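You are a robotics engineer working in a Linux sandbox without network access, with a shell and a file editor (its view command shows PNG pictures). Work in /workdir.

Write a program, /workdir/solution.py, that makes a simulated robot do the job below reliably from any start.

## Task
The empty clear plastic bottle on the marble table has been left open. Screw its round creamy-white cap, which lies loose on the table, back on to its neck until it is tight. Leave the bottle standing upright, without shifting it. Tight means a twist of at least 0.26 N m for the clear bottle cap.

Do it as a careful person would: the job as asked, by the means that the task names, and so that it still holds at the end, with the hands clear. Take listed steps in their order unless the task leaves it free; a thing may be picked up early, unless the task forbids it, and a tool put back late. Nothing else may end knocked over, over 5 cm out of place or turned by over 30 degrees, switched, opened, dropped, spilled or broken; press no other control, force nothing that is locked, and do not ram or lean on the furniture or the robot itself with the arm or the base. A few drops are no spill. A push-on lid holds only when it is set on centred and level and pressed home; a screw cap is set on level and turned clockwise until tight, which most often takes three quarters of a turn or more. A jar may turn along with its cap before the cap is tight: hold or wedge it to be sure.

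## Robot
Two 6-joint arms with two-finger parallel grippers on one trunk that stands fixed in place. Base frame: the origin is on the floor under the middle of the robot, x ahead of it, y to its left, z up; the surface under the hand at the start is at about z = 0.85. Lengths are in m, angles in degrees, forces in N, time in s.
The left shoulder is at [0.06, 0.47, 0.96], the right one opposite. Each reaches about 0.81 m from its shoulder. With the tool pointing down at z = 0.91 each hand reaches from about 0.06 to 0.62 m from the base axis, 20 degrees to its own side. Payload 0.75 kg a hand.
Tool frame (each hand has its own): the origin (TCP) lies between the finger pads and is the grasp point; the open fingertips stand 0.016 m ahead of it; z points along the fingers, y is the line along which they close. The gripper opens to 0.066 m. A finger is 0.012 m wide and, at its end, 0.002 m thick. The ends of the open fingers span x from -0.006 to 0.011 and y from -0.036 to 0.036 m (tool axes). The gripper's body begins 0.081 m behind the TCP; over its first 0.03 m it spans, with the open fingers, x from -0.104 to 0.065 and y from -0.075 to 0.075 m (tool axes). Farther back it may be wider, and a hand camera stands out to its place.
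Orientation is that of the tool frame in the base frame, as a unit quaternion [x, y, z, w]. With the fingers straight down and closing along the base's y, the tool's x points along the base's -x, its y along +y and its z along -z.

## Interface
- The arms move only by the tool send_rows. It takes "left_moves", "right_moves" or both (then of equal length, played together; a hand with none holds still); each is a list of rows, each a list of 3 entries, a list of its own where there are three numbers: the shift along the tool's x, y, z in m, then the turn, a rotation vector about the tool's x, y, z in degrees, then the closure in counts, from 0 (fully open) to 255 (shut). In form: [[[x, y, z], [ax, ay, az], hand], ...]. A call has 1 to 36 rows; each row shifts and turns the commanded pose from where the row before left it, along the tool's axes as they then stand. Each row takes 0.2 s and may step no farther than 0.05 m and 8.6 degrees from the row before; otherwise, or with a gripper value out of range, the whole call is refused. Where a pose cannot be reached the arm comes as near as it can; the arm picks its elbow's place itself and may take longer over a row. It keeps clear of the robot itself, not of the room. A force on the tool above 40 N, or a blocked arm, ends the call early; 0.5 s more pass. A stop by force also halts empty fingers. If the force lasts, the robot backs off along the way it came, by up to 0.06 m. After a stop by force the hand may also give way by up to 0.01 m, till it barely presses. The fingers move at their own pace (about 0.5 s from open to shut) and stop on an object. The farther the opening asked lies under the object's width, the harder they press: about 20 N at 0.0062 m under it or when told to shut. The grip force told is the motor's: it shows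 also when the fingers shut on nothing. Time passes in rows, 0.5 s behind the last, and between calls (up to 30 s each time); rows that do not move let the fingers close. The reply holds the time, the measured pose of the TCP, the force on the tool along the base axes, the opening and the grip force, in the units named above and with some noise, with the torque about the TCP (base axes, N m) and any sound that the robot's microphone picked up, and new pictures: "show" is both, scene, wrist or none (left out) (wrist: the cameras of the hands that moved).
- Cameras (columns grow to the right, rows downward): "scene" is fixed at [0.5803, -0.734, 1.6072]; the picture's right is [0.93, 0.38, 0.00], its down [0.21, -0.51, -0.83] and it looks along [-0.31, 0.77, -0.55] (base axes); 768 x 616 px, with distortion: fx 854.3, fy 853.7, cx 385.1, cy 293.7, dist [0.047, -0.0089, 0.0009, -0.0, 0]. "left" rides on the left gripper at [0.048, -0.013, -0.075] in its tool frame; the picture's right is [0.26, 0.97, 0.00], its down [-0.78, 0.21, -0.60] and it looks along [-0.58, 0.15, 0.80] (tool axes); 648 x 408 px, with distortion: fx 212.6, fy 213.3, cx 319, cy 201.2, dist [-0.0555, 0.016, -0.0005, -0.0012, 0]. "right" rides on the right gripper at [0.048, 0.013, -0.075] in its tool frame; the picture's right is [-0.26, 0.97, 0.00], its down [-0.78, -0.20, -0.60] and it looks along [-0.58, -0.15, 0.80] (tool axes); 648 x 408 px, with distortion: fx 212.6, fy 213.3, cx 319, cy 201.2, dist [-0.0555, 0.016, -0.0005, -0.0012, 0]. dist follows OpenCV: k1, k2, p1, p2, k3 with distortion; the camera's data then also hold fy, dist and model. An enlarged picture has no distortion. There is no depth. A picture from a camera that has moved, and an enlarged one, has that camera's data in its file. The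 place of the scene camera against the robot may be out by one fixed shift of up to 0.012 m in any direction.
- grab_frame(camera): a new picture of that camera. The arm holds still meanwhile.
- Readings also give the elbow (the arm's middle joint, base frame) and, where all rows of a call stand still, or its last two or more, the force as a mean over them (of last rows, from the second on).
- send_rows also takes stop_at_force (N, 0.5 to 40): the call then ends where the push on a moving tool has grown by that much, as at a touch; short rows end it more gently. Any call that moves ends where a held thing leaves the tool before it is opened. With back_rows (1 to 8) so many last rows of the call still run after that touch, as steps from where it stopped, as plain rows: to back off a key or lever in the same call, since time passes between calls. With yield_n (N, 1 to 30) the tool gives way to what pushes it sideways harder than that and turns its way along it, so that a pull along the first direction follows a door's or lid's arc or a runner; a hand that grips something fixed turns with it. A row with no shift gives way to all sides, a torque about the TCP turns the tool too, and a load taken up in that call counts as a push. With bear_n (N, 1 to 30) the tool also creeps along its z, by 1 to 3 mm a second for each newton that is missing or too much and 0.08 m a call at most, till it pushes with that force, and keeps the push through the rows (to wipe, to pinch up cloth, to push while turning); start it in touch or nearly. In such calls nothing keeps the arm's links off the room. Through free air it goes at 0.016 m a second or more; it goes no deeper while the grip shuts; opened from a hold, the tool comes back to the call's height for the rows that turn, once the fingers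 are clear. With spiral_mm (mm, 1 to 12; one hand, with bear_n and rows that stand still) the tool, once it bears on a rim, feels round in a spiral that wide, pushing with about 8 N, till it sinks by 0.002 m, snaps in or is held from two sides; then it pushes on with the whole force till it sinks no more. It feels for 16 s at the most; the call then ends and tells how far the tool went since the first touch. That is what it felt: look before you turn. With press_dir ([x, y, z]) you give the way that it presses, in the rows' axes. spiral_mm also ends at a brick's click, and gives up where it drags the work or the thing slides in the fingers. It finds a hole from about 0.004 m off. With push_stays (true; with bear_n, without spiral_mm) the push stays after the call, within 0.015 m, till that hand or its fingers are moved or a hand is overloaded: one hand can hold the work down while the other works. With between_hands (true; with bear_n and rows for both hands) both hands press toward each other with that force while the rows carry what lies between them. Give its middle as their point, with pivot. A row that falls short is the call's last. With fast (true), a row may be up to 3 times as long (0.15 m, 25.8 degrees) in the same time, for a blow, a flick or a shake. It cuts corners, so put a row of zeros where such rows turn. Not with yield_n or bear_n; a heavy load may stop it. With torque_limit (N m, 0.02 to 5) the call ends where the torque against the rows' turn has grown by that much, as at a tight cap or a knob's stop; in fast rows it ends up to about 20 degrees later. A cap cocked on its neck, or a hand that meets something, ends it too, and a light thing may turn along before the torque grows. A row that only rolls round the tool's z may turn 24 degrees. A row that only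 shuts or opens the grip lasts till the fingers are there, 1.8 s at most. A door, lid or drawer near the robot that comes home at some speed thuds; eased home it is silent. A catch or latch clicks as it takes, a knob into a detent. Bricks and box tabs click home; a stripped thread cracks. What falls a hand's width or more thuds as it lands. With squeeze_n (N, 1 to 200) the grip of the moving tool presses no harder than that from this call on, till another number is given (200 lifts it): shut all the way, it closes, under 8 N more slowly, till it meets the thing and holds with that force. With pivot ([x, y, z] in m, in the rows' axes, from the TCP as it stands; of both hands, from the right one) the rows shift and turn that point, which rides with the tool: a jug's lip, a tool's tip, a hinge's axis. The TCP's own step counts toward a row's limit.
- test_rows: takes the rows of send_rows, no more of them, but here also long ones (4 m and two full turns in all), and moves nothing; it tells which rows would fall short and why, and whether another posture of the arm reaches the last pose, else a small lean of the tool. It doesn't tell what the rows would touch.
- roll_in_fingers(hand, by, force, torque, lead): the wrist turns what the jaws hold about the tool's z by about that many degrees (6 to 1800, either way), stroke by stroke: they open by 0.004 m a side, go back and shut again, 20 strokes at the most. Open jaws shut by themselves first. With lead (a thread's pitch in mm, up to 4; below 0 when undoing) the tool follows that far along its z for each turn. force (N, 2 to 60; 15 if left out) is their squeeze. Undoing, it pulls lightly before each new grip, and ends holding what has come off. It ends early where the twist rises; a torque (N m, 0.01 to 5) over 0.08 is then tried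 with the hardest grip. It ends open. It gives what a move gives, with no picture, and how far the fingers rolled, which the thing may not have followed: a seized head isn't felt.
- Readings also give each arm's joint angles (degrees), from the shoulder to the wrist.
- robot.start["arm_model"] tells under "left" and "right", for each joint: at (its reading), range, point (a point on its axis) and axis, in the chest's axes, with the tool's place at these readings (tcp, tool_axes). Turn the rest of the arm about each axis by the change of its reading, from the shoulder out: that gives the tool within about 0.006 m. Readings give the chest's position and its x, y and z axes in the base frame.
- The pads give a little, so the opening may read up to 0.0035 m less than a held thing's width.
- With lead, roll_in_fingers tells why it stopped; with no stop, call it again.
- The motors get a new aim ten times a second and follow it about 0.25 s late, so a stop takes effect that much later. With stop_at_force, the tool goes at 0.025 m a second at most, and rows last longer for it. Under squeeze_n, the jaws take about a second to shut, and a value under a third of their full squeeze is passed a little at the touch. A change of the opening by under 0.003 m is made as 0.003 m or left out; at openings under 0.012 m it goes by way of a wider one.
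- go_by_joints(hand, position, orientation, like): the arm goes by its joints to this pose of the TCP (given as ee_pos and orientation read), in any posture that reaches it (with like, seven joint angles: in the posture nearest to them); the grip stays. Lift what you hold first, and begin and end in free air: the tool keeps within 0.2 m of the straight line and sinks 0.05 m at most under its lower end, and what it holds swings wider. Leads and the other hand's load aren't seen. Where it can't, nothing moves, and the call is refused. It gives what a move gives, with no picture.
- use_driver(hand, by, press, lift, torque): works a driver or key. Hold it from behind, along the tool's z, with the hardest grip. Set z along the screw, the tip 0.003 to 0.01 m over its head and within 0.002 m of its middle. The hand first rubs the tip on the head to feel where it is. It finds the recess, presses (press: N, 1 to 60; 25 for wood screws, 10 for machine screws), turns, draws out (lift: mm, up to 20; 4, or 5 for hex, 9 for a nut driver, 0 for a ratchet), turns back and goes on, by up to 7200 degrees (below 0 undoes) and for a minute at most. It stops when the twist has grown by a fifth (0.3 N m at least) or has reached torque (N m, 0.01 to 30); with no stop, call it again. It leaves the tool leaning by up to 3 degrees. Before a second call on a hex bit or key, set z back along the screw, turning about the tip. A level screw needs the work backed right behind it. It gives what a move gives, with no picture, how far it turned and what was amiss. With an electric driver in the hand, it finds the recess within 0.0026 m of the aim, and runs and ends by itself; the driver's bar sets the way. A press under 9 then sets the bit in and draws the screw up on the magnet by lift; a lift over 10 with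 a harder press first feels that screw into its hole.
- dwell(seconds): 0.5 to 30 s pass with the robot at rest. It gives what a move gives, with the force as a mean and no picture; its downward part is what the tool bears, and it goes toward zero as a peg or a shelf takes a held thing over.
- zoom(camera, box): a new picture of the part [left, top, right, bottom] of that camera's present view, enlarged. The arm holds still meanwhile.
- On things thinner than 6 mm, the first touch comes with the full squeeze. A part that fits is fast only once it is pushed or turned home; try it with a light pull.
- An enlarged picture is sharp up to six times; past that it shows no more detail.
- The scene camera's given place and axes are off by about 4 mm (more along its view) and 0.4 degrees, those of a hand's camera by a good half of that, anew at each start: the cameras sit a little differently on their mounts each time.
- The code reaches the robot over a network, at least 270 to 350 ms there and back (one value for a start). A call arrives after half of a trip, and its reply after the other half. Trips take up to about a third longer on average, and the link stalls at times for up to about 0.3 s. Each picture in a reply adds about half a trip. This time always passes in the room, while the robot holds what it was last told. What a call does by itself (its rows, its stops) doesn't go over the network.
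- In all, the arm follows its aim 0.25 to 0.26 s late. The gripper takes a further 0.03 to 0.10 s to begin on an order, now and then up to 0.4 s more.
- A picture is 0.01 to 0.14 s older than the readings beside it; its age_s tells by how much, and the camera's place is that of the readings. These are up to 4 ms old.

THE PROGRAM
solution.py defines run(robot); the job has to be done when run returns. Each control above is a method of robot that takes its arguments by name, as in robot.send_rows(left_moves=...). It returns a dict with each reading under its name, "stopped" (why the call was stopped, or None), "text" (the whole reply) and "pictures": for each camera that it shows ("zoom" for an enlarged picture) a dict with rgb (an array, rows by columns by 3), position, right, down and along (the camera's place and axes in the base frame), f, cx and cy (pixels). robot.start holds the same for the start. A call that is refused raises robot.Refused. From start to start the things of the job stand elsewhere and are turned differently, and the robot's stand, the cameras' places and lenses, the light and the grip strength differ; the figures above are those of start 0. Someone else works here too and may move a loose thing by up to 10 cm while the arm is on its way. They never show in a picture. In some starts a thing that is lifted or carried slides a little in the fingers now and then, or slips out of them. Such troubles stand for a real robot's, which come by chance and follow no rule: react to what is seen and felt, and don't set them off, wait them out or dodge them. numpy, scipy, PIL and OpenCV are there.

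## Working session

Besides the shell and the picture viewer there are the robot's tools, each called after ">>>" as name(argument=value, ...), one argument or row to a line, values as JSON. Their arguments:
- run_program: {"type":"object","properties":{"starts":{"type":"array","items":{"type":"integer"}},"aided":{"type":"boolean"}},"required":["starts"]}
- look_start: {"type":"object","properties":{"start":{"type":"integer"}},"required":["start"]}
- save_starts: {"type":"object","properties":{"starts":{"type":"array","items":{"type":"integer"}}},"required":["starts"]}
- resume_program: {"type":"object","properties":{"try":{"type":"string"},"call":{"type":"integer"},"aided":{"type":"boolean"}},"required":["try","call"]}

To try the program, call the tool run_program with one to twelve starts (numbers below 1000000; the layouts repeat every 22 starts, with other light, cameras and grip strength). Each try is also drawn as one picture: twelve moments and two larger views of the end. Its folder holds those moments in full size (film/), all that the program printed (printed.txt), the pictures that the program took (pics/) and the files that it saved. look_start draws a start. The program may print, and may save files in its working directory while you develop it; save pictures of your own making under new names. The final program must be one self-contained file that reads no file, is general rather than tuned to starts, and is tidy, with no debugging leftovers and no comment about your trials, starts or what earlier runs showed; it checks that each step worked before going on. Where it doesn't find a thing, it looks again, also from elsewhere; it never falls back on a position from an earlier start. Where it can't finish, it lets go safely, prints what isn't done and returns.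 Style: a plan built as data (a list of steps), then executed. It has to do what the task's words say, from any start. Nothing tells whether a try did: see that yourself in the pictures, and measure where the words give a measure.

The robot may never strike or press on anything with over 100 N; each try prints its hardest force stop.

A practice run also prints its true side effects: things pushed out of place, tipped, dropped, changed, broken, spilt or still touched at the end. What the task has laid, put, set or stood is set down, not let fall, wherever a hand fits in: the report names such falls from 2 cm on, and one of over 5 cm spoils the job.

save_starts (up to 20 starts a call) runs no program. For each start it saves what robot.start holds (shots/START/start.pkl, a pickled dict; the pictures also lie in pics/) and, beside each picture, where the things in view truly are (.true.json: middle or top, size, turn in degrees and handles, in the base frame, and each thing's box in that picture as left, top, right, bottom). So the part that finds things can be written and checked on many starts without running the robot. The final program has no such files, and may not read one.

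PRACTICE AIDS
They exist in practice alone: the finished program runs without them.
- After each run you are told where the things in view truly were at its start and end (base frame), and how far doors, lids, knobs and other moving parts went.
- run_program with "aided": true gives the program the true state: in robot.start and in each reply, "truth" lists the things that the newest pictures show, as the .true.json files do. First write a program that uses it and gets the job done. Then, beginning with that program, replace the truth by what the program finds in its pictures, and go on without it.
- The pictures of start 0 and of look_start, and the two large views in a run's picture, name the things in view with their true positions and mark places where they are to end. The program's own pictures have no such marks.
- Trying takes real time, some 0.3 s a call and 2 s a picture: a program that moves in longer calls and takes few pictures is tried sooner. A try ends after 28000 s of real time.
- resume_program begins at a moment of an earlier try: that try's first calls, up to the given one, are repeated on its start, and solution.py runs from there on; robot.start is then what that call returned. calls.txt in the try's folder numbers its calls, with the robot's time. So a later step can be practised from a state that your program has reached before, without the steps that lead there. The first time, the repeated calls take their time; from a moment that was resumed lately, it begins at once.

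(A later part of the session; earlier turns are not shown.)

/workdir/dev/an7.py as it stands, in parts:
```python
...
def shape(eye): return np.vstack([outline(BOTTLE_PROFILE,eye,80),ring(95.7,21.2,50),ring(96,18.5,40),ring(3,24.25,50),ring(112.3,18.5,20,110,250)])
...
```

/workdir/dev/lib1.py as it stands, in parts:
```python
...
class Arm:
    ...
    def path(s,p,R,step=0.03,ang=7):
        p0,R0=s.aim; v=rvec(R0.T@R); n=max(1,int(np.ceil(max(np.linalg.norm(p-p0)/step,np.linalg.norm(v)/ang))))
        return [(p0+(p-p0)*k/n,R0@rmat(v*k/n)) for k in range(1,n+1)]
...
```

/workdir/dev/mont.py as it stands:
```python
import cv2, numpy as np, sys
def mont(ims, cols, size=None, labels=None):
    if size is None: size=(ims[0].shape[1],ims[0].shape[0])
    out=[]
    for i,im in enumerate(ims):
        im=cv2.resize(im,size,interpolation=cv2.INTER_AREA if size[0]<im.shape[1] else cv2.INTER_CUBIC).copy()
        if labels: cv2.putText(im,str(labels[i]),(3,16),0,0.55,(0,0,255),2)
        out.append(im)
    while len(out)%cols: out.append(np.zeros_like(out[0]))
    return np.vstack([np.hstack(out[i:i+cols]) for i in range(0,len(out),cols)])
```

>>> run_program(
  starts=[122,127,128,130,121],
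  aided=true,
)

```text
start 122: the program ran to its end; ended at 486 s after 328 calls; force stops 0; side effects: none; picture: runs/059_start122/film.png
truly, at the start (base frame, m): clear bottle middle [0.287, 0.007, 0.906], turned -57.0 degrees; clear bottle cap middle [0.47, 0.06, 0.858], turned -90.0 degrees; scale tare button middle [0.544, 0.115, 0.869], slid to -0.0 (shut 0.0, open 0.002); steel plate middle [0.583, -0.153, 0.864], turned -90.0 degrees; steel plate middle [0.583, -0.152, 0.86], turned -90.0 degrees; short stirring stick middle [0.55, -0.319, 0.896], turned -3.0 degrees; mint-stained paper cup middle [0.544, -0.316, 0.892], turned -90.0 degrees; clean paper cup middle [0.55, 0.35, 0.892], turned -80.0 degrees; scale middle [0.63, 0.17, 0.859], turned -90.0 degrees
truly, at the end (base frame, m): clear bottle middle [0.299, 0.017, 0.906], turned -58.0 degrees; clear bottle cap middle [0.299, 0.017, 0.957], turned -16.0 degrees; mint-stained paper cup middle [0.544, -0.316, 0.892], turned -90.0 degrees; clean paper cup middle [0.55, 0.35, 0.892], turned -80.0 degrees; clean paper cup middle [0.54, 0.445, 0.892], turned -125.0 degrees; scale tare button middle [0.544, 0.115, 0.869], slid to -0.0 (shut 0.0, open 0.002); steel plate middle [0.583, -0.153, 0.864], turned -90.0 degrees; steel plate middle [0.583, -0.152, 0.86], turned -90.0 degrees
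truly, parts that move: scale tare button slides from 0 (shut) to 2 (open) mm: -0 at the start, -0 to -0 on the way, -0 at the end
Could not hold the bottle: the fingers did not get the bottle by its shoulder.
The cap is tight on the upright bottle.

start 127: the program ran to its end; ended at 114 s after 97 calls; force stops 0; side effects: none; picture: runs/059_start127/film.png
truly, at the start (base frame, m): clear bottle middle [0.338, -0.158, 0.906], turned 126.0 degrees; clear bottle cap middle [0.52, -0.04, 0.858], turned -90.0 degrees; short stirring stick middle [0.6, -0.419, 0.896], turned -3.0 degrees; mint-stained paper cup middle [0.594, -0.416, 0.892], turned -90.0 degrees; steel plate middle [0.633, -0.253, 0.864], turned -90.0 degrees; scale tare button middle [0.594, 0.015, 0.869], slid to -0.0 (shut 0.0, open 0.002); steel plate middle [0.633, -0.252, 0.86], turned -90.0 degrees; purple-stained paper cup middle [0.693, -0.383, 0.892], turned -90.0 degrees; clean paper cup middle [0.6, 0.25, 0.892], turned -80.0 degrees; orange-stained paper cup middle [0.687, -0.456, 0.892], turned -90.0 degrees; scale middle [0.68, 0.07, 0.859], turned -90.0 degrees
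truly, at the end (base frame, m): clear bottle middle [0.338, -0.158, 0.906], turned 126.0 degrees; clean paper cup middle [0.59, 0.345, 0.892], turned -125.0 degrees; clean paper cup middle [0.6, 0.25, 0.892], turned -80.0 degrees
truly, parts that move: scale tare button slides from 0 (shut) to 2 (open) mm: -0 at the start, -0 to -0 on the way, -0 at the end
Could not choose the hands: as the things stand, the hands cannot both hold the bottle and bring the cap.
Could not choose the hands: as the things stand, the hands cannot both hold the bottle and bring the cap.
Could not choose the hands: as the things stand, the hands cannot both hold the bottle and bring the cap.
Could not choose the hands: as the things stand, the hands cannot both hold the bottle and bring the cap.
Could not choose the hands: as the things stand, the hands cannot both hold the bottle and bring the cap.
Not done: choose the hands, look the bottle over, measure the neck, line up the holding hand, pick up the cap, carry the cap to the bottle, hold the bottle, set the cap on the neck, screw the cap tight, let go, check the result, withdraw the hands.

start 128: the program ran to its end; ended at 281 s after 207 calls; force stops 0; side effects: none; picture: runs/059_start128/film.png
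truly, at the start (base frame, m): clear bottle middle [0.402, -0.084, 0.906], turned 37.0 degrees; clear bottle cap middle [0.47, 0.06, 0.858], turned -90.0 degrees; scale tare button middle [0.544, 0.115, 0.869], slid to -0.0 (shut 0.0, open 0.002); short stirring stick middle [0.55, -0.319, 0.896], turned -3.0 degrees; mint-stained paper cup middle [0.545, -0.316, 0.892], turned -90.0 degrees; steel plate middle [0.583, -0.153, 0.864], turned -90.0 degrees; steel plate middle [0.583, -0.152, 0.86], turned -90.0 degrees; purple-stained paper cup middle [0.643, -0.283, 0.892], turned -90.0 degrees; clean paper cup middle [0.55, 0.35, 0.892], turned -80.0 degrees; scale middle [0.63, 0.17, 0.859], turned -90.0 degrees; orange-stained paper cup middle [0.637, -0.356, 0.892], turned -90.0 degrees; marbled stirring stick middle [0.691, -0.324, 0.906], turned 157.0 degrees
truly, at the end (base frame, m): clear bottle middle [0.406, -0.086, 0.906], turned 36.0 degrees; clear bottle cap middle [0.406, -0.086, 0.957], turned 7.0 degrees; clean paper cup middle [0.55, 0.35, 0.892], turned -80.0 degrees; clean paper cup middle [0.54, 0.445, 0.892], turned -125.0 degrees; short stirring stick middle [0.55, -0.319, 0.896], turned -3.0 degrees; mint-stained paper cup middle [0.545, -0.316, 0.892], turned -90.0 degrees; scale tare button middle [0.544, 0.115, 0.869], slid to -0.0 (shut 0.0, open 0.002)
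truly, parts that move: scale tare button slides from 0 (shut) to 2 (open) mm: -0 at the start, -0 to -0 on the way, -0 at the end
The cap is tight on the upright bottle.

start 130: the program ran to its end; ended at 334 s after 227 calls; force stops 0; side effects: none; picture: runs/059_start130/film.png
truly, at the start (base frame, m): clear bottle middle [0.395, 0.004, 0.906], turned 99.0 degrees; clear bottle cap middle [0.47, 0.11, 0.858], turned -90.0 degrees; scale tare button middle [0.544, 0.165, 0.869], slid to -0.0 (shut 0.0, open 0.002); clean paper cup middle [0.55, 0.4, 0.892], turned -80.0 degrees; scale middle [0.63, 0.22, 0.859], turned -90.0 degrees; clean paper cup middle [0.54, 0.495, 0.892], turned -125.0 degrees; steel plate middle [0.583, -0.103, 0.864], turned -90.0 degrees; steel plate middle [0.583, -0.102, 0.86], turned -90.0 degrees; short stirring stick middle [0.55, -0.269, 0.896], turned -3.0 degrees; mint-stained paper cup middle [0.544, -0.266, 0.892], turned -90.0 degrees; clean stirring stick middle [0.675, 0.42, 0.855], turned -88.0 degrees; clean stirring stick middle [0.693, 0.417, 0.855], turned -90.0 degrees
truly, at the end (base frame, m): clear bottle middle [0.403, 0.002, 0.906], turned 100.0 degrees; clear bottle cap middle [0.403, 0.002, 0.957], turned -10.0 degrees; short stirring stick middle [0.55, -0.269, 0.896], turned -3.0 degrees; mint-stained paper cup middle [0.544, -0.266, 0.892], turned -90.0 degrees; clean paper cup middle [0.55, 0.4, 0.892], turned -80.0 degrees; scale tare button middle [0.544, 0.165, 0.869], slid to -0.0 (shut 0.0, open 0.002); clean paper cup middle [0.54, 0.495, 0.892], turned -125.0 degrees
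truly, parts that move: scale tare button slides from 0 (shut) to 2 (open) mm: -0 at the start, -0 to -0 on the way, -0 at the end
The cap is tight on the upright bottle.

start 121: the program ran to its end; ended at 272 s after 194 calls; force stops 0; side effects: none; picture: runs/059_start121/film.png
truly, at the start (base frame, m): clear bottle middle [0.354, -0.112, 0.906], turned -106.0 degrees; clear bottle cap middle [0.47, -0.04, 0.858], turned -90.0 degrees; scale tare button middle [0.544, 0.015, 0.869], slid to -0.0 (shut 0.0, open 0.002); clean paper cup middle [0.55, 0.25, 0.892], turned -80.0 degrees; steel plate middle [0.583, -0.253, 0.864], turned -90.0 degrees; steel plate middle [0.583, -0.252, 0.86], turned -90.0 degrees; short stirring stick middle [0.55, -0.419, 0.896], turned -3.0 degrees; mint-stained paper cup middle [0.545, -0.416, 0.892], turned -90.0 degrees; scale middle [0.63, 0.07, 0.859], turned -90.0 degrees; clean paper cup middle [0.54, 0.345, 0.892], turned -125.0 degrees
truly, at the end (base frame, m): clear bottle middle [0.349, -0.037, 0.906], turned -105.0 degrees; clear bottle cap middle [0.349, -0.037, 0.957], turned 15.0 degrees; clean paper cup middle [0.54, 0.345, 0.892], turned -125.0 degrees; clean paper cup middle [0.55, 0.25, 0.892], turned -80.0 degrees; short stirring stick middle [0.55, -0.419, 0.896], turned -3.0 degrees; mint-stained paper cup middle [0.545, -0.416, 0.892], turned -90.0 degrees; clean paper cup middle [0.55, 0.44, 0.892], turned -40.0 degrees; steel plate middle [0.583, -0.253, 0.864], turned -90.0 degrees; steel plate middle [0.583, -0.252, 0.86], turned -90.0 degrees
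truly, parts that move: scale tare button slides from 0 (shut) to 2 (open) mm: -0 at the start, -0 to -0 on the way, -0 at the end
Could not look the bottle over: the bottle is not where it was.
The cap is tight on the upright bottle.
```

View /workdir/runs/058_start122/film.png

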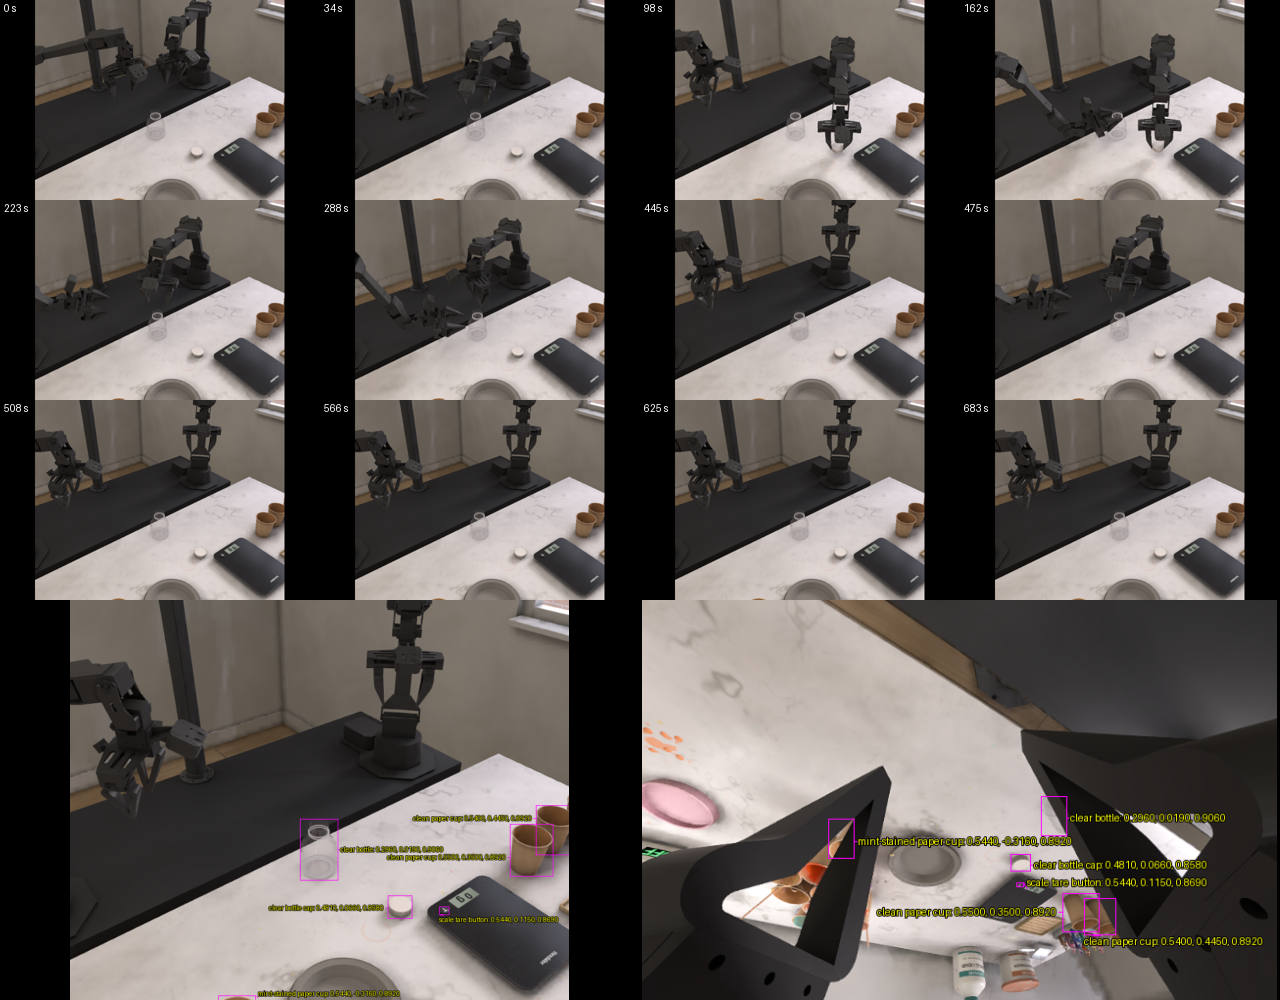

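```bash
cd /workdir && python dev/sm.py 059; dev/lg 059_start122 | grep -E "==|fingers|FAILED|light grip|pressed|before grip|holder open|views" | cut -c1-200 | sed -n 6,48p
```

```text
059_start121 !! the bottle is not where it was| F0.45 F0.64 g6,6 ^0.18 ov0.999 w54 P53 (0.1,7) v (2.2,2) @ (0.3,-6) rel t0 p-9 lean0 sh4 open sh3 w0.0526 turned 268 tw [0.41, 0.39, 0.48] true 266 z0.957 t0 sh3
059_start122 F0.58 F0.59 g6,6 ^0.18 ov1.0 !!REACH[77] w50 P37 open sh2 w58 P45 open sh4 w55 P44 Fthe !! the fingers did not get the bottle by its sh| ^0.18 SETDOWN open sh8 F0.59 F0.52 g6,6 ^0.18 ov1.0 !!REACH[196] !!REACH[197] !!REACH[198] !!REACH[204] !!REACH[208] !!REACH[210] !!REACH[214] w49 P39 open sh11 !!REACH[220] !!REACH[222] !!REACH[224] !!REACH[226] !!REACH[228] w58 P47 (1.2,5) (0.4,3) v (1.0,-6) (0.5,-9) rel t0 p-9 lean0 sh17 open sh16 w0.0467 turned 268 tw [0.40, 0.37, 0.43] true 266 z0.957 t0 sh16
059_start127 !! as the things stand, the hands cannot both h| !! as the things stand, the hands cannot both h| !! as the things stand, the hands cannot both h| !! as the things stand, the hands cannot both h| !! as the things stand, the hands cannot both h|
059_start128 F0.59 F0.6 g31,30 ^0.18 ov1.002 w53 P53 (0.6,3) v (1.6,-5) (0.1,-8) rel t0 p-32 lean0 sh4 open sh4 w0.0524 turned 268 tw [0.42, 0.43, 0.48] true 267 z0.957 t0 sh4
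059_start130 F0.62 F0.72 g18,18 ^0.18 ov0.99 w56 P55 (0.3,5) v (0.2,2) @ (0.6,-10) rel t0 p-19 lean16 sh12 open sh9 w0.0541 turned 279 tw [0.43, 0.37, 0.40] true 271 z0.957 t0 sh8
[23] == line up the holding hand 28.8
[26] views [(1.49, array([0. , 0. , 0.17])), (1.49, array([-0.0192, -0.0417, 0.17 ]))] 0.1417024082506684
[36] fingers 0.58 [ -5.7 -19.3 5.3] [8.1 3.2 2.9]
[38] views [(1.49, array([0. , 0. , 0.17])), (1.49, array([0. , 0. , 0.17]))] 0.08313843876330611
[48] fingers 0.59 [ -5.4 -24.1 7.5] [ 0.8 0.3 -0.5]
[51] == pick up the cap 75.5
[68] == carry the cap to the bottle 96.8
[75] == hold the bottle 103.9
[87] T before grip tle[0.287, 0.007, 0.906] y-57.0 t0 cap[0.294, -0.007, 1.005] y-109.0 t2
[88] T light grip 0.0496 tle[0.287, 0.007, 0.906] y-57.0 t0 cap[0.294, -0.007, 1.005] y-109.0 t2
[90] T pressed 0.0371 [0.2663 0.0178 0.9341] [ -6. -10.1 16. ] tle[0.289, 0.008, 0.906] y-57.0 t0 cap[0.294, -0.007, 1.005] y-109.0 t2
[91] T holder open [0.2658 0.0168 0.9271] 0.0659 tle[0.289, 0.008, 0.906] y-57.0 t0 cap[0.294, -0.007, 1.006] y-109.0 t2
[95] T before grip tle[0.289, 0.008, 0.906] y-57.0 t0 cap[0.294, -0.007, 1.006] y-109.0 t3
[96] T light grip 0.0576 tle[0.289, 0.008, 0.906] y-57.0 t0 cap[0.294, -0.007, 1.007] y-109.0 t3
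[98] T pressed 0.0451 [0.2658 0.0161 0.9278] [-5.4 -8.1 13.1] tle[0.29, 0.009, 0.906] y-57.0 t0 cap[0.294, -0.007, 1.006] y-109.0 t3
[99] T holder open [0.2651 0.0146 0.9225] 0.0659 tle[0.29, 0.009, 0.906] y-56.0 t0 cap[0.294, -0.007, 1.006] y-109.0 t3
[102] T before grip tle[0.29, 0.009, 0.906] y-56.0 t0 cap[0.294, -0.006, 1.006] y-109.0 t3
[103] T light grip 0.0547 tle[0.29, 0.009, 0.906] y-56.0 t0 cap[0.294, -0.006, 1.006] y-109.0 t3
[105] T pressed 0.0438 [0.2664 0.0162 0.9292] [-4.4 -7.8 16.2] tle[0.291, 0.012, 0.906] y-56.0 t1 cap[0.293, -0.007, 1.007] y-109.0 t3
[105] FAILED the fingers did not get the bottle by its shoulder
[105] == clear the view 153.1
[115] T holder open [0.2657 0.0145 0.9205] 0.0656 tle[0.292, 0.013, 0.906] y-56.0 t0 cap[0.475, 0.061, 0.858] y-90.0 t0
[122] == find the bottle and the cap 192.3
[130] == choose the hands 192.3
[130] == look the bottle over 192.3
[137] == measure the neck 203.0
[143] == line up the holding hand 216.9
[145] views [(1.49, array([0. , 0. , 0.17])), (1.49, array([-0.0198, -0.0416, 0.17 ]))] 0.1417196472217847
[155] fingers 0.59 [ -5.6 -19.7 5. ] [7.9 3.2 2.9]
[157] views [(1.49, array([0. , 0. , 0.17])), (1.49, array([0. , 0. , 0.17]))] 0.0831384387633061
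[167] fingers 0.52 [ -8.6 -23.6 6.4] [ 0.3 -2. 1. ]
[170] == pick up the cap 263.1
[187] == carry the cap to the bottle 284.6
[194] == hold the bottle 291.8
[215] T before grip tle[0.292, 0.013, 0.906] y-56.0 t0 cap[0.298, -0.001, 1.006] y-109.0 t2
[216] T light grip 0.049 tle[0.292, 0.013, 0.906] y-56.0 t0 cap[0.298, -0.001, 1.006] y-109.0 t2
[218] T pressed 0.039 [0.2726 0.0235 0.9325] [-7.2 -9.1 11.2] tle[0.295, 0.014, 0.906] y-57.0 t1 cap[0.298, -0.001, 1.007] y-109.0 t2
[219] T holder open [0.2731 0.0227 0.931 ] 0.0659 tle[0.295, 0.014, 0.906] y-57.0 t0 cap[0.298, -0.001, 1.007] y-109.0 t2
[228] T before grip tle[0.295, 0.014, 0.906] y-57.0 t0 cap[0.298, 0.0, 1.008] y-109.0 t2
[229] T light grip 0.0576 tle[0.295, 0.014, 0.906] y-57.0 t0 cap[0.298, 0.0, 1.008] y-109.0 t2
[231] T pressed 0.047 [0.2735 0.0216 0.9262] [ -7. -10.4 16.5] tle[0.297, 0.014, 0.906] y-57.0 t0 cap[0.298, -0.001, 1.008] y-109.0 t2
[231] == set the cap on the neck 346.1
[265] == screw the cap tight 376.1
```

```bash
cd /workdir && dev/lg 059_start127 | cut -c1-200 | head -32; cat dev/show.py; cat dev/fits.py
```

```text
runs/059_start127
[0] == clear the view 0.0
[0] travel left 0 [0.1 0.1 0.1]
[1] travel right 0 [0.1 0.1 0.1]
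[2] KEEP k0
[2] == find the bottle and the cap 4.9
[4] search bottle scene [0.36 0. 0.85] [(0.21, 1), (0.19, 1), (0.17, 1), (0.17, 0), (0.17, 0), (0.16, 0)]
[6] search bottle scene [0.56 0. 0.85] [(0.44, 0), (0.44, 0), (0.44, 0), (0.44, 0), (0.24, 1), (0.22, 1)]
[7] fit bottle scene 0.37 [ 0.5199 -0.0526 0.8363] [-0.8 -1.2] [181.1 104.2 -13.7]
[10] search cap scene [0.36 0. 0.85] [(0.39, 0), (0.3, 0), (0.3, 1), (0.29, 1), (0.29, 0), (0.28, 0)]
[11] fit cap scene 0.29 [ 0.2968 -0.1164 0.8589] [ 0.1 -0. ] [-223.2 -76.4 8.9]
[13] search cap scene [0.56 0. 0.85] [(0.77, 0), (0.42, 180), (0.42, 179), (0.4, 180), (0.4, 1), (0.34, 1)]
[14] fit cap scene 0.88 [ 0.5276 -0.0431 0.8583] [1. 0.2] [ 7.8 -3.1 8.3]
[15] KEEP k1
[15] == choose the hands 4.9
[15] hands inf None [ 0.5289 -0.0417 0.85 ] [0. 0. 1.]
[15] travel right 0 [0.1 0.085 0.085]
[18] search bottle right [ 0.5181 -0.0549 0.85 ] [(0.37, 6), (0.37, 6), (0.29, 5)]
[19] fit bottle right 0.35 [ 0.534 -0.0402 0.8449] [5.8 2.5] [201.7 120.3 -5.4]
[19] travel right 0 [0.099 0.056 0.056]
[22] fit bottle view 0.34 [ 0.5543 -0.0273 0.84 ] [ 1.4 -0.1] [217.6 130.6 -10. ]
[22] FAILED as the things stand, the hands cannot both hold the bottle and bring the cap
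[22] T tle[0.338, -0.158, 0.906] y126.0 t0 cap[0.52, -0.04, 0.858] y-90.0 t0
[22] == clear the view 21.3
[23] travel right 0 [0.1 0.1 0.1]
[24] travel left 0 [0.1 0.1 0.1]
[25] KEEP k0
[25] == find the bottle and the cap 29.2
[27] search bottle scene [ 0.5583 -0.0276 0.85 ] [(0.43, 1), (0.43, 0), (0.42, 0), (0.23, 0), (0.2, 0), (0.19, 1)]
[28] fit bottle scene 0.38 [ 0.521 -0.0576 0.8418] [-1.5 1.3] [181.5 101.6 -8.2]
[31] search cap scene [ 0.5289 -0.0417 0.85 ] [(0.78, 0), (0.44, 179), (0.38, 0), (0.35, 0), (0.35, 1), (0.3, 1)]
[32] fit cap scene 0.89 [ 0.5287 -0.0419 0.8535] [-0.2 0.2] [ 8.7 -1.9 3.5]
import sys,pickle,glob; sys.path.insert(0,'dev')
from mont import *
d=glob.glob(f'runs/{sys.argv[1]}*')[0]
L=pickle.load(open(d+'/log.pkl','rb'))
ids=[int(a) for a in sys.argv[2].split(',')]; cols=int(sys.argv[3]) if len(sys.argv)>3 else 2
w=int(sys.argv[4]) if len(sys.argv)>4 else 648
ims=[]
for i in ids:
    im=list(L[i]['reply']['pictures'].values())[0]['rgb'][...,::-1]
    H,W=im.shape[:2]; k=min(w/W,w*0.635/H); im=cv2.resize(np.ascontiguousarray(im),None,fx=k,fy=k,interpolation=cv2.INTER_AREA)
    c=np.zeros((int(w*.635)+1,w+1,3),np.uint8); c[:im.shape[0],:im.shape[1]]=im; ims.append(c)
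cv2.imwrite('view/a.png',mont(ims,cols,None,ids))
from dv import *
d=sorted(glob.glob(f'runs/{sys.argv[1]}'))[-1]; L=pickle.load(open(d+'/log.pkl','rb')); F=pickle.load(open(d+'/fits.pkl','rb'))
sel=F[slice(*[int(a) if a else None for a in sys.argv[2].split(':')])] if len(sys.argv)>2 else F
S=int(sys.argv[3]) if len(sys.argv)>3 else 300; ims=[];lab=[]
for i,name,u,_ in sel:
    im=cv2.imdecode(pic(L,i)['jpg'],1)[...,::-1]; H,W=im.shape[:2]
    lo=np.clip(u.min(0)-25,0,[W-20,H-20]).astype(int); hi=np.clip(u.max(0)+25,lo+20,[W,H]).astype(int); im=im[lo[1]:hi[1],lo[0]:hi[0]]; k=S/max(im.shape[:2])
    im=cv2.resize(np.ascontiguousarray(im),None,fx=k,fy=k,interpolation=cv2.INTER_CUBIC)
    for p in np.clip((u-lo+.5)*k-.5,-999,9999): cv2.circle(im,(int(p[0]*16),int(p[1]*16)),12,(0,0,255),-1,cv2.LINE_AA,4)
    c=np.zeros((S+1,S+1,3),np.uint8); c[:im.shape[0],:im.shape[1]]=im; ims.append(c); lab.append(f'{i} {name}')
cv2.imwrite('view/a.png',mont(ims,min(len(ims),1800//S),None,lab))
```

```bash
cd /workdir && PYTHONPATH=$PYTHONPATH:dev python dev/fits.py 059_start127 0:6 300
```

```text
(no output)
```

View /workdir/view/a.png

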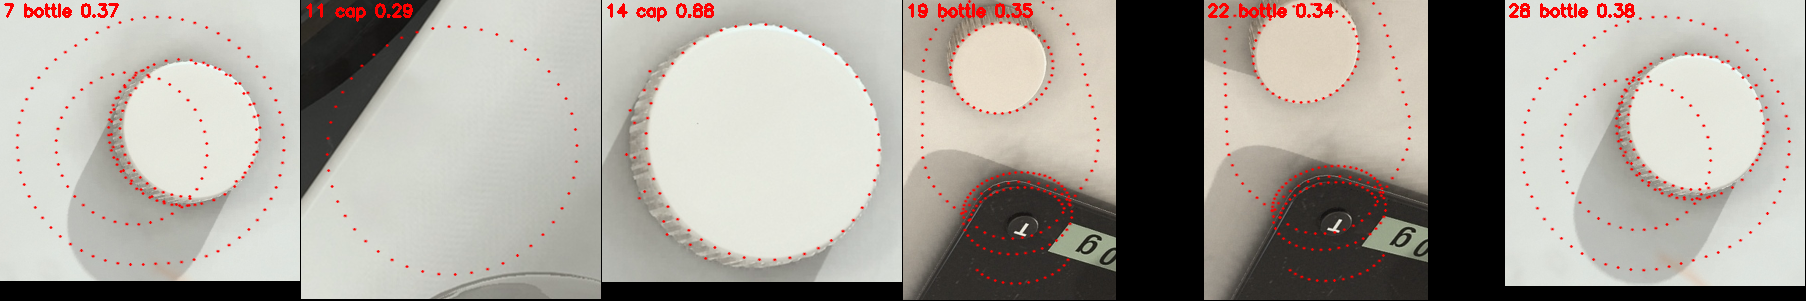

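```bash
cd /workdir && ls runs/058_start128/pics | grep png | tail -16 | tr '\n' ' '; tail -42 runs/058_start128/calls.txt | tr '\n' ';'; cat dev/mont.py; cat > dev/pm.py <<'E'
import sys,glob; sys.path.insert(0,'dev')
from mont import *
fs=sorted(glob.glob(f'runs/{sys.argv[1]}/pics/*.png'))
if len(sys.argv)>5: fs=[f for f in fs if sys.argv[5] in f]
fs=fs[slice(*[int(a) if a else None for a in sys.argv[2].split(':')])]; cols=int(sys.argv[3]); w=int(sys.argv[4]); ims=[]
for f in fs:
    im=cv2.imread(f); H,W=im.shape[:2]; k=min(w/W,w*0.635/H); im=cv2.resize(im,None,fx=k,fy=k,interpolation=cv2.INTER_AREA)
    c=np.zeros((int(w*.635)+1,w+1,3),np.uint8); c[:im.shape[0],:im.shape[1]]=im; ims.append(c)
cv2.imwrite('view/a.png',mont(ims,cols,None,[f.split('/')[-1][:-4] for f in fs]))
E
python dev/pm.py 058_start128 -22:-6 4 450
```

```text
153_right.png 154_zoom.png 157_right.png 158_zoom.png 159_right.png 160_zoom.png 164_right.png 165_zoom.png 170_right.png 171_zoom.png 175_right.png 176_zoom.png 181_right.png 182_zoom.png 186_right.png 187_zoom.png 133 167.7 s grab_frame;134 168.2 s zoom;135 186.3 s send_rows;136 186.6 s grab_frame;137 187.1 s zoom;138 187.8 s grab_frame;139 188.3 s zoom;140 189.9 s send_rows;141 191.4 s send_rows;142 193.6 s send_rows;143 193.9 s grab_frame;144 194.4 s zoom;145 195.8 s send_rows;146 197.1 s send_rows;147 198.3 s send_rows;148 198.7 s grab_frame;149 199.2 s zoom;150 200.5 s send_rows;151 201.8 s send_rows;152 203.0 s send_rows;153 203.3 s grab_frame;154 203.9 s zoom;155 205.2 s send_rows;156 206.4 s send_rows;157 208.1 s send_rows;158 208.4 s grab_frame;159 208.9 s zoom;160 210.2 s send_rows;161 211.5 s send_rows;162 212.8 s send_rows;163 213.1 s grab_frame;164 213.6 s zoom;165 215.4 s send_rows;166 217.1 s send_rows;167 218.6 s send_rows;168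 220.0 s send_rows;169 221.3 s send_rows;170 223.9 s send_rows;171 226.0 s send_rows;172 228.6 s send_rows;173 230.1 s send_rows;174 233.9 s go_by_joints;import cv2, numpy as np, sys
def mont(ims, cols, size=None, labels=None):
    if size is None: size=(ims[0].shape[1],ims[0].shape[0])
    out=[]
    for i,im in enumerate(ims):
        im=cv2.resize(im,size,interpolation=cv2.INTER_AREA if size[0]<im.shape[1] else cv2.INTER_CUBIC).copy()
        if labels: cv2.putText(im,str(labels[i]),(3,16),0,0.55,(0,0,255),2)
        out.append(im)
    while len(out)%cols: out.append(np.zeros_like(out[0]))
    return np.vstack([np.hstack(out[i:i+cols]) for i in range(0,len(out),cols)])
```

View /workdir/view/a.png

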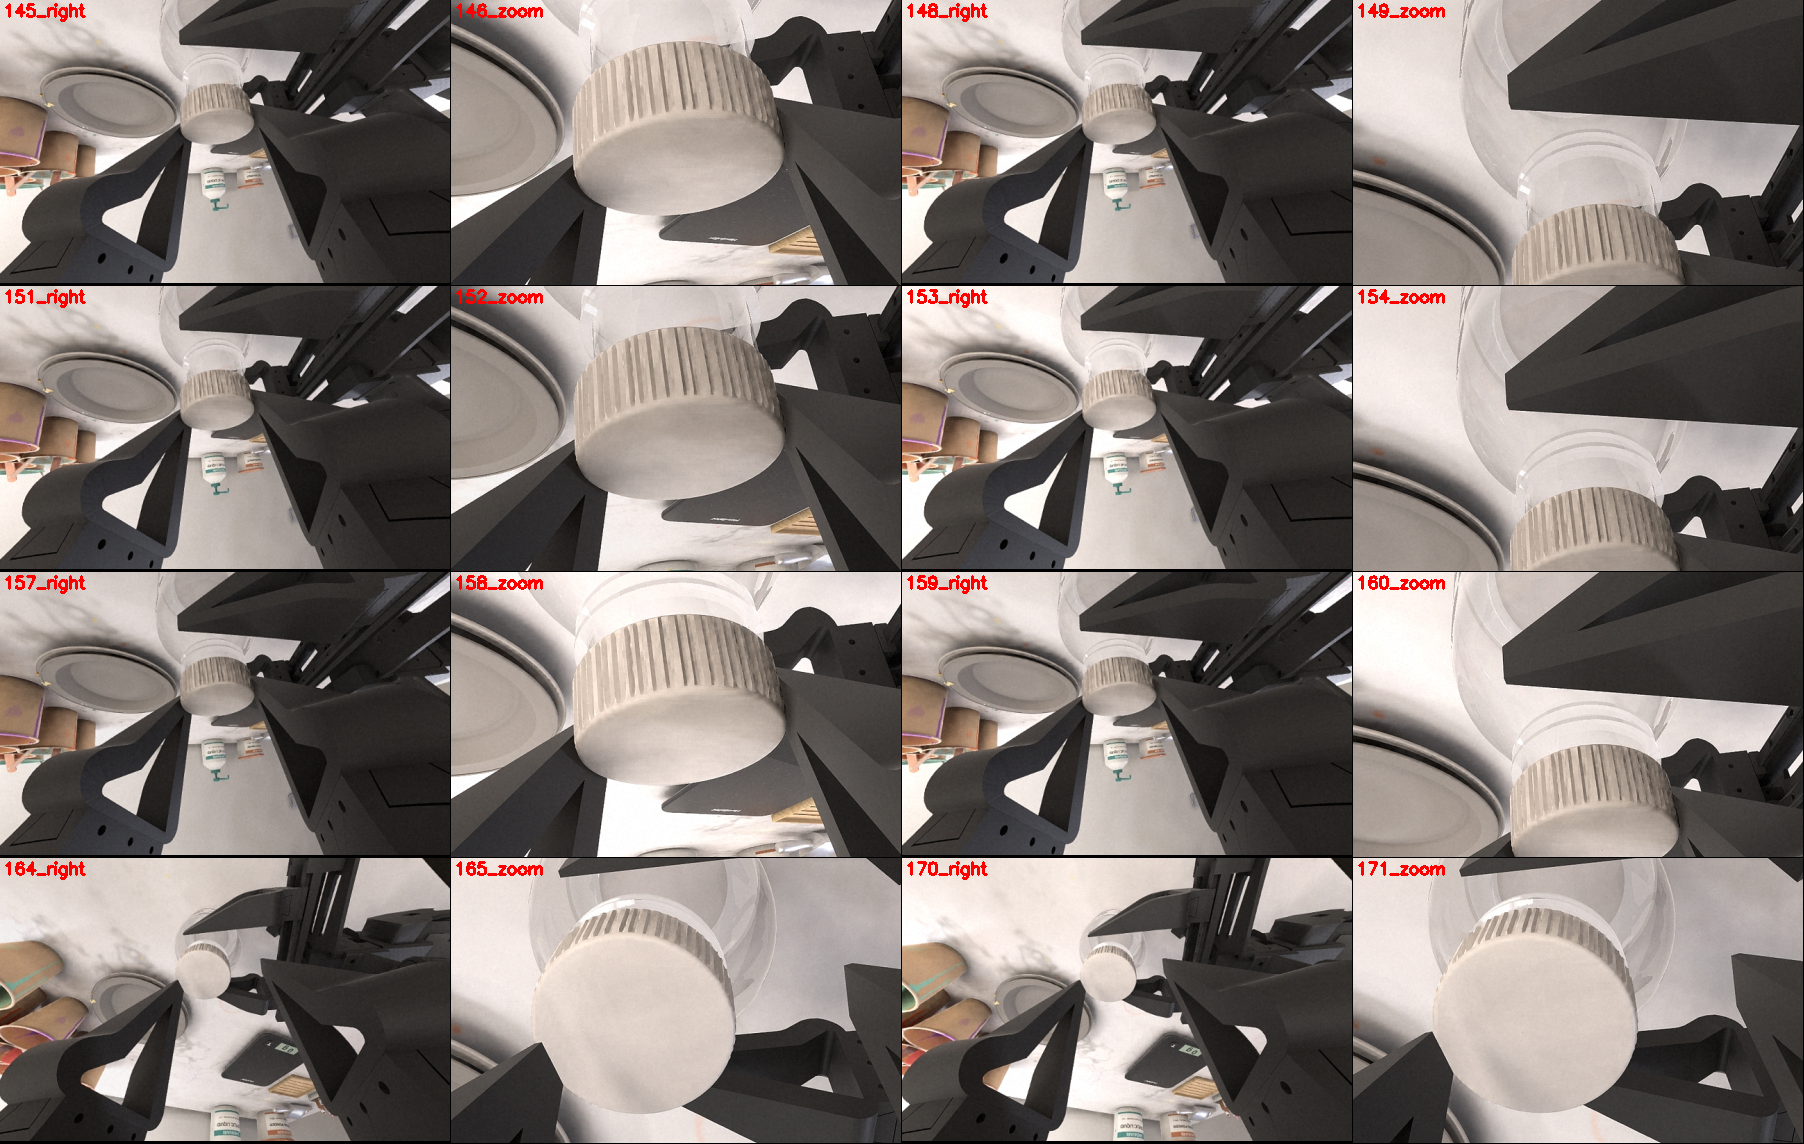

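```bash
cd /workdir && cat dev/dv.py; cat runs/058_start128/pics/165_zoom.json; cat runs/058_start128/pics/164_right.json | head -c 700; echo; dev/lg 059_start128 | sed -n '/released/,$p' | head -12 | cut -c1-200
```

```text
import pickle,glob,sys,time
sys.path.insert(0,'/workdir/dev')
import numpy as np, cv2
from mont import mont
np.set_printoptions(precision=4,suppress=True,linewidth=200)
def load(run): return pickle.load(open(sorted(glob.glob(f'/workdir/runs/{run}'))[0]+'/log.pkl','rb'))
def pic(L,i): return list(L[i]['reply']['pictures'].values())[0]
def zooms(L): return [i for i,e in enumerate(L) if e['name']=='zoom']
def tB(e): return np.array(e['truth']['clear bottle']['centre'])-[0,0,0.056]
def tC(e): return np.array(e['truth']['clear bottle cap']['centre'])-[0,0,0.008]
def draw(v,pts,size=380,enh=True,pad=15):
    u=v.pixel(pts); H,W=v.grey.shape; lo=np.clip(u.min(0)-pad,0,[W-20,H-20]).astype(int); hi=np.clip(u.max(0)+pad,lo+20,[W,H]).astype(int)
    im=cv2.cvtColor(np.clip(128+700*(v.grey-cv2.GaussianBlur(v.grey,(0,0),8)),0,255).astype(np.uint8),8) if enh else v.data['rgb'][...,::-1]
    im=im[lo[1]:hi[1],lo[0]:hi[0]]; S=size/max(im.shape[:2])
    im=cv2.resize(np.ascontiguousarray(im),None,fx=S,fy=S,interpolation=cv2.INTER_CUBIC)
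    for p in np.clip((u-lo+.5)*S-.5,-999,9999): cv2.circle(im,(int(p[0]*16),int(p[1]*16)),16,(0,0,255),-1,cv2.LINE_AA,4)
    c=np.zeros((size+1,size+1,3),np.uint8); c[:im.shape[0],:im.shape[1]]=im; return c
SS=(1,2,3,4,5,7,10,14,15,20)
{"position": [0.346, -0.0925, 1.0662], "right": [-0.4781, 0.8705, -0.1163], "down": [0.6379, 0.4353, 0.6353], "along": [0.6037, 0.2295, -0.7635], "f": 777.4, "cx": 361.0, "cy": 360.3, "age_s": 0.038}{"position": [0.3459, -0.0925, 1.0661], "right": [-0.4782, 0.8704, -0.1164], "down": [0.638, 0.4354, 0.6351], "along": [0.6036, 0.2295, -0.7636], "f": 212.6, "cx": 319.0, "cy": 201.2, "fy": 213.3, "dist": [-0.0555, 0.016, -0.0005, -0.0012, 0], "model": "radial", "age_s": 0.05}
[139] T released tle[0.405, -0.086, 0.906] y37.0 t0 cap[0.406, -0.086, 0.96] y-85.0 t0
[139] KEEP k9
[139] == screw the cap tight 171.3
[141] stroke 0 43.522509317897246 -116.47749068210275
[144] fit cap right 0.68 [ 0.411 -0.0797 0.9526] [-1.5 -2.2] [5.8 6. 0.6]
[145] settle right [-0.1 0.8 1.1] [-0.2 0.1 -0.1]
[146] settle right [-0.1 1.2 0.7] [-0.2 -0. -0.2]
[147] settle right [ 0.9 -0.2 1.9] [0.3 0.1 0.2]
[148] settle right [-0.9 0.5 -3. ] [ 0.1 -0.4 0. ]
[149] settle right [ 1. 1. -1.] [-0.1 0.2 -0. ]
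[150] settle right [-0.1 0.8 -0.9] [-0.3 -0.1 -0.3]
[150] T before regrip tle[0.405, -0.087, 0.906] y37.0 t0 cap[0.405, -0.087, 0.96] y-85.0 t0
```

View /workdir/runs/058_start130/film.png

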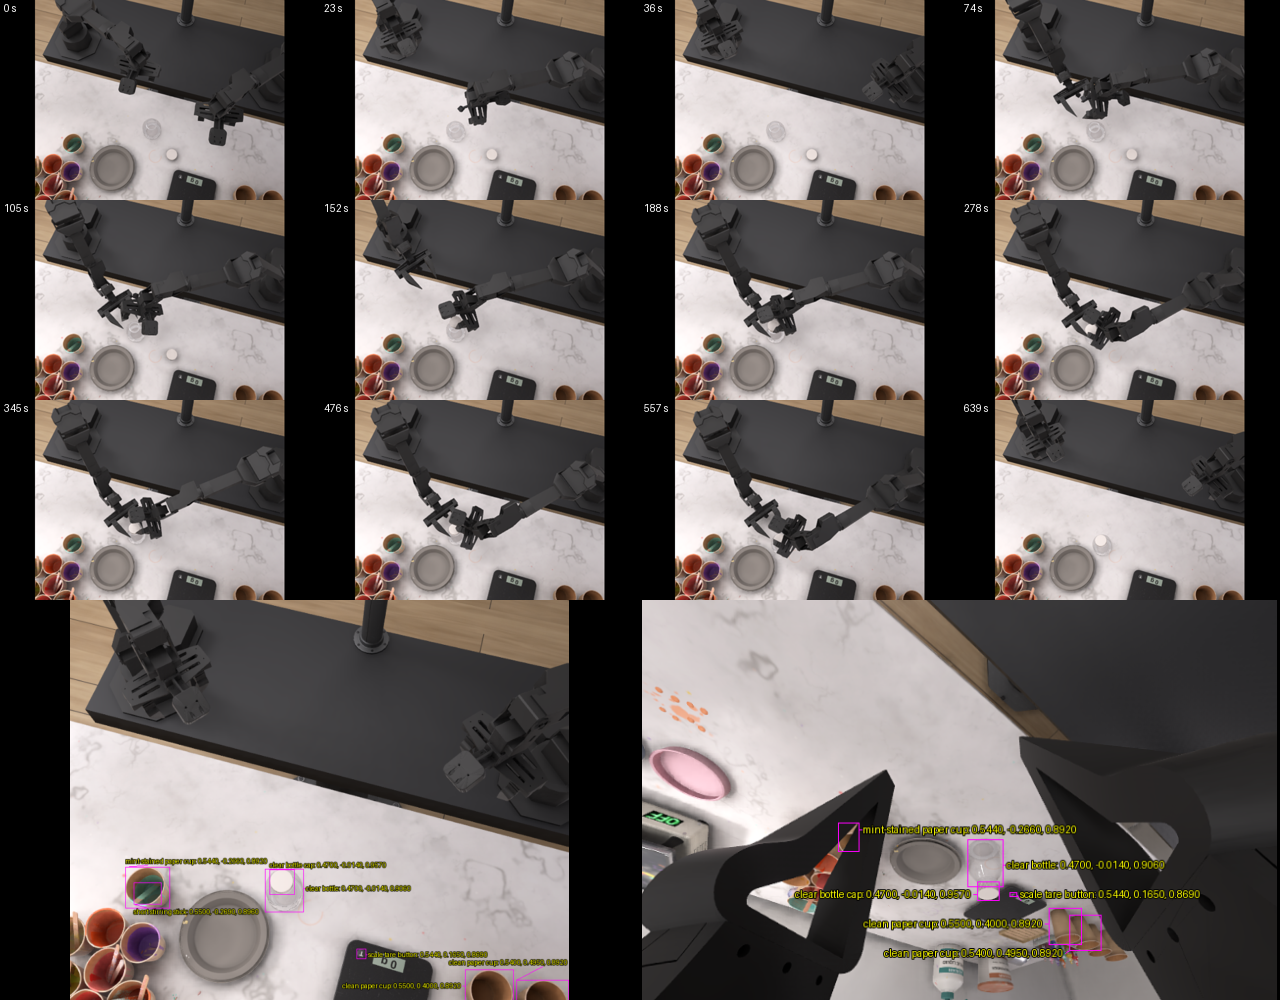

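```bash
cd /workdir && ls runs/058_start130/pics | grep png | tr '\n' ' ' | sed 's/.png//g' | tail -c 900; echo; python dev/pm.py 058_start130 -16: 4 450 _left 2>&1 | tail -1
```

```text
zoom 017_left 018_zoom 021_left 022_zoom 027_scene 028_zoom 029_zoom 030_scene 031_scene 032_zoom 033_zoom 034_scene 036_left 037_zoom 038_zoom 041_left 042_zoom 045_left 046_zoom 049_left 050_zoom 054_left 057_left 058_zoom 059_left 060_zoom 064_left 065_zoom 066_left 068_zoom 073_left 074_zoom 075_left 076_zoom 079_left 080_zoom 081_left 082_zoom 089_left 090_zoom 091_zoom 094_left 095_zoom 098_left 099_zoom 105_left 106_zoom 111_left 112_zoom 113_left 114_zoom 120_left 121_zoom 122_left 123_zoom 134_left 135_zoom 136_left 137_zoom 140_left 141_zoom 142_left 143_zoom 148_left 149_zoom 150_left 151_zoom 154_left 155_zoom 156_left 157_zoom 160_left 161_zoom 162_left 163_zoom 167_left 168_zoom 178_left 179_zoom 192_left 193_zoom 199_left 200_zoom 214_left 215_zoom 241_left 242_zoom 253_left 254_zoom 278_left 279_zoom 305_left 306_zoom 326_left 327_zoom 348_left 349_zoom 371_left 372_zoom 
```

```bash
cd /workdir && python dev/pm.py 058_start130 -13: 4 450 _left; sed -n '148,436p' runs/058_start130/calls.txt | awk '{printf "%s:%s ", $1, substr($4,1,1)}' | head -c 2400
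```

```text
148:s 149:s 150:s 151:s 152:s 153:s 154:g 155:z 156:s 157:s 158:s 159:s 160:s 161:s 162:s 163:s 164:s 165:s 166:g 167:z 168:s 169:s 170:s 171:s 172:s 173:g 174:z 175:s 176:s 177:s 178:s 179:s 180:s 181:s 182:s 183:s 184:s 185:s 186:g 187:z 188:s 189:s 190:s 191:s 192:s 193:s 194:s 195:s 196:s 197:s 198:s 199:s 200:s 201:s 202:s 203:s 204:s 205:s 206:s 207:s 208:s 209:s 210:s 211:g 212:z 213:s 214:s 215:s 216:s 217:s 218:s 219:s 220:s 221:s 222:g 223:z 224:s 225:s 226:s 227:s 228:s 229:s 230:s 231:s 232:s 233:s 234:s 235:s 236:s 237:s 238:s 239:s 240:s 241:s 242:s 243:s 244:s 245:g 246:z 247:s 248:s 249:s 250:s 251:s 252:s 253:s 254:s 255:s 256:s 257:s 258:s 259:s 260:s 261:s 262:s 263:s 264:s 265:s 266:s 267:s 268:s 269:s 270:s 271:g 272:z 273:s 274:s 275:s 276:s 277:s 278:s 279:s 280:s 281:s 282:s 283:s 284:s 285:s 286:s 287:s 288:s 289:s 290:g 291:z 292:s 293:s 294:s 295:s 296:s 297:s 298:s 299:s 300:s 301:s 302:s 303:s 304:s 305:s 306:s 307:s 308:s 309:s 310:s 311:g 312:z 313:s 314:s 315:s 316:s 317:s 318:s 319:s 320:s 321:s 322:s 323:s 324:s 325:s 326:s 327:s 328:s 329:s 330:s 331:s 332:s 333:g 334:z 335:s 336:s 337:s 338:s 339:s 340:s 341:s 342:s 343:s 344:s 345:s 346:s 347:s 348:s 349:s 350:s 351:s 352:s 353:s 354:s 355:s 356:s 357:s 358:s 359:s 360:s 361:s 362:s 363:s 364:s 365:s 366:s 367:s 368:s 369:s 370:s 371:s 372:s 373:s 374:s 375:s 376:s 377:s 378:s 379:s 380:s 381:s 382:s 383:s 384:s 385:s 386:s 387:s 388:s 389:s 390:s 391:s 392:s 393:s 394:s 395:s 396:s 397:s 398:s 399:s 400:s 401:s 402:s 403:s 404:s 405:s 406:s 407:s 408:s 409:s 410:s 411:s 412:s 413:s 414:s 415:s 416:s 417:s 418:s 419:s 420:s 421:s 422:s 423:s 424:s 425:s 426:s 427:s 428:s 429:s 430:s 431:s 432:s 433:s 434:s 435:s 436:g 
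```

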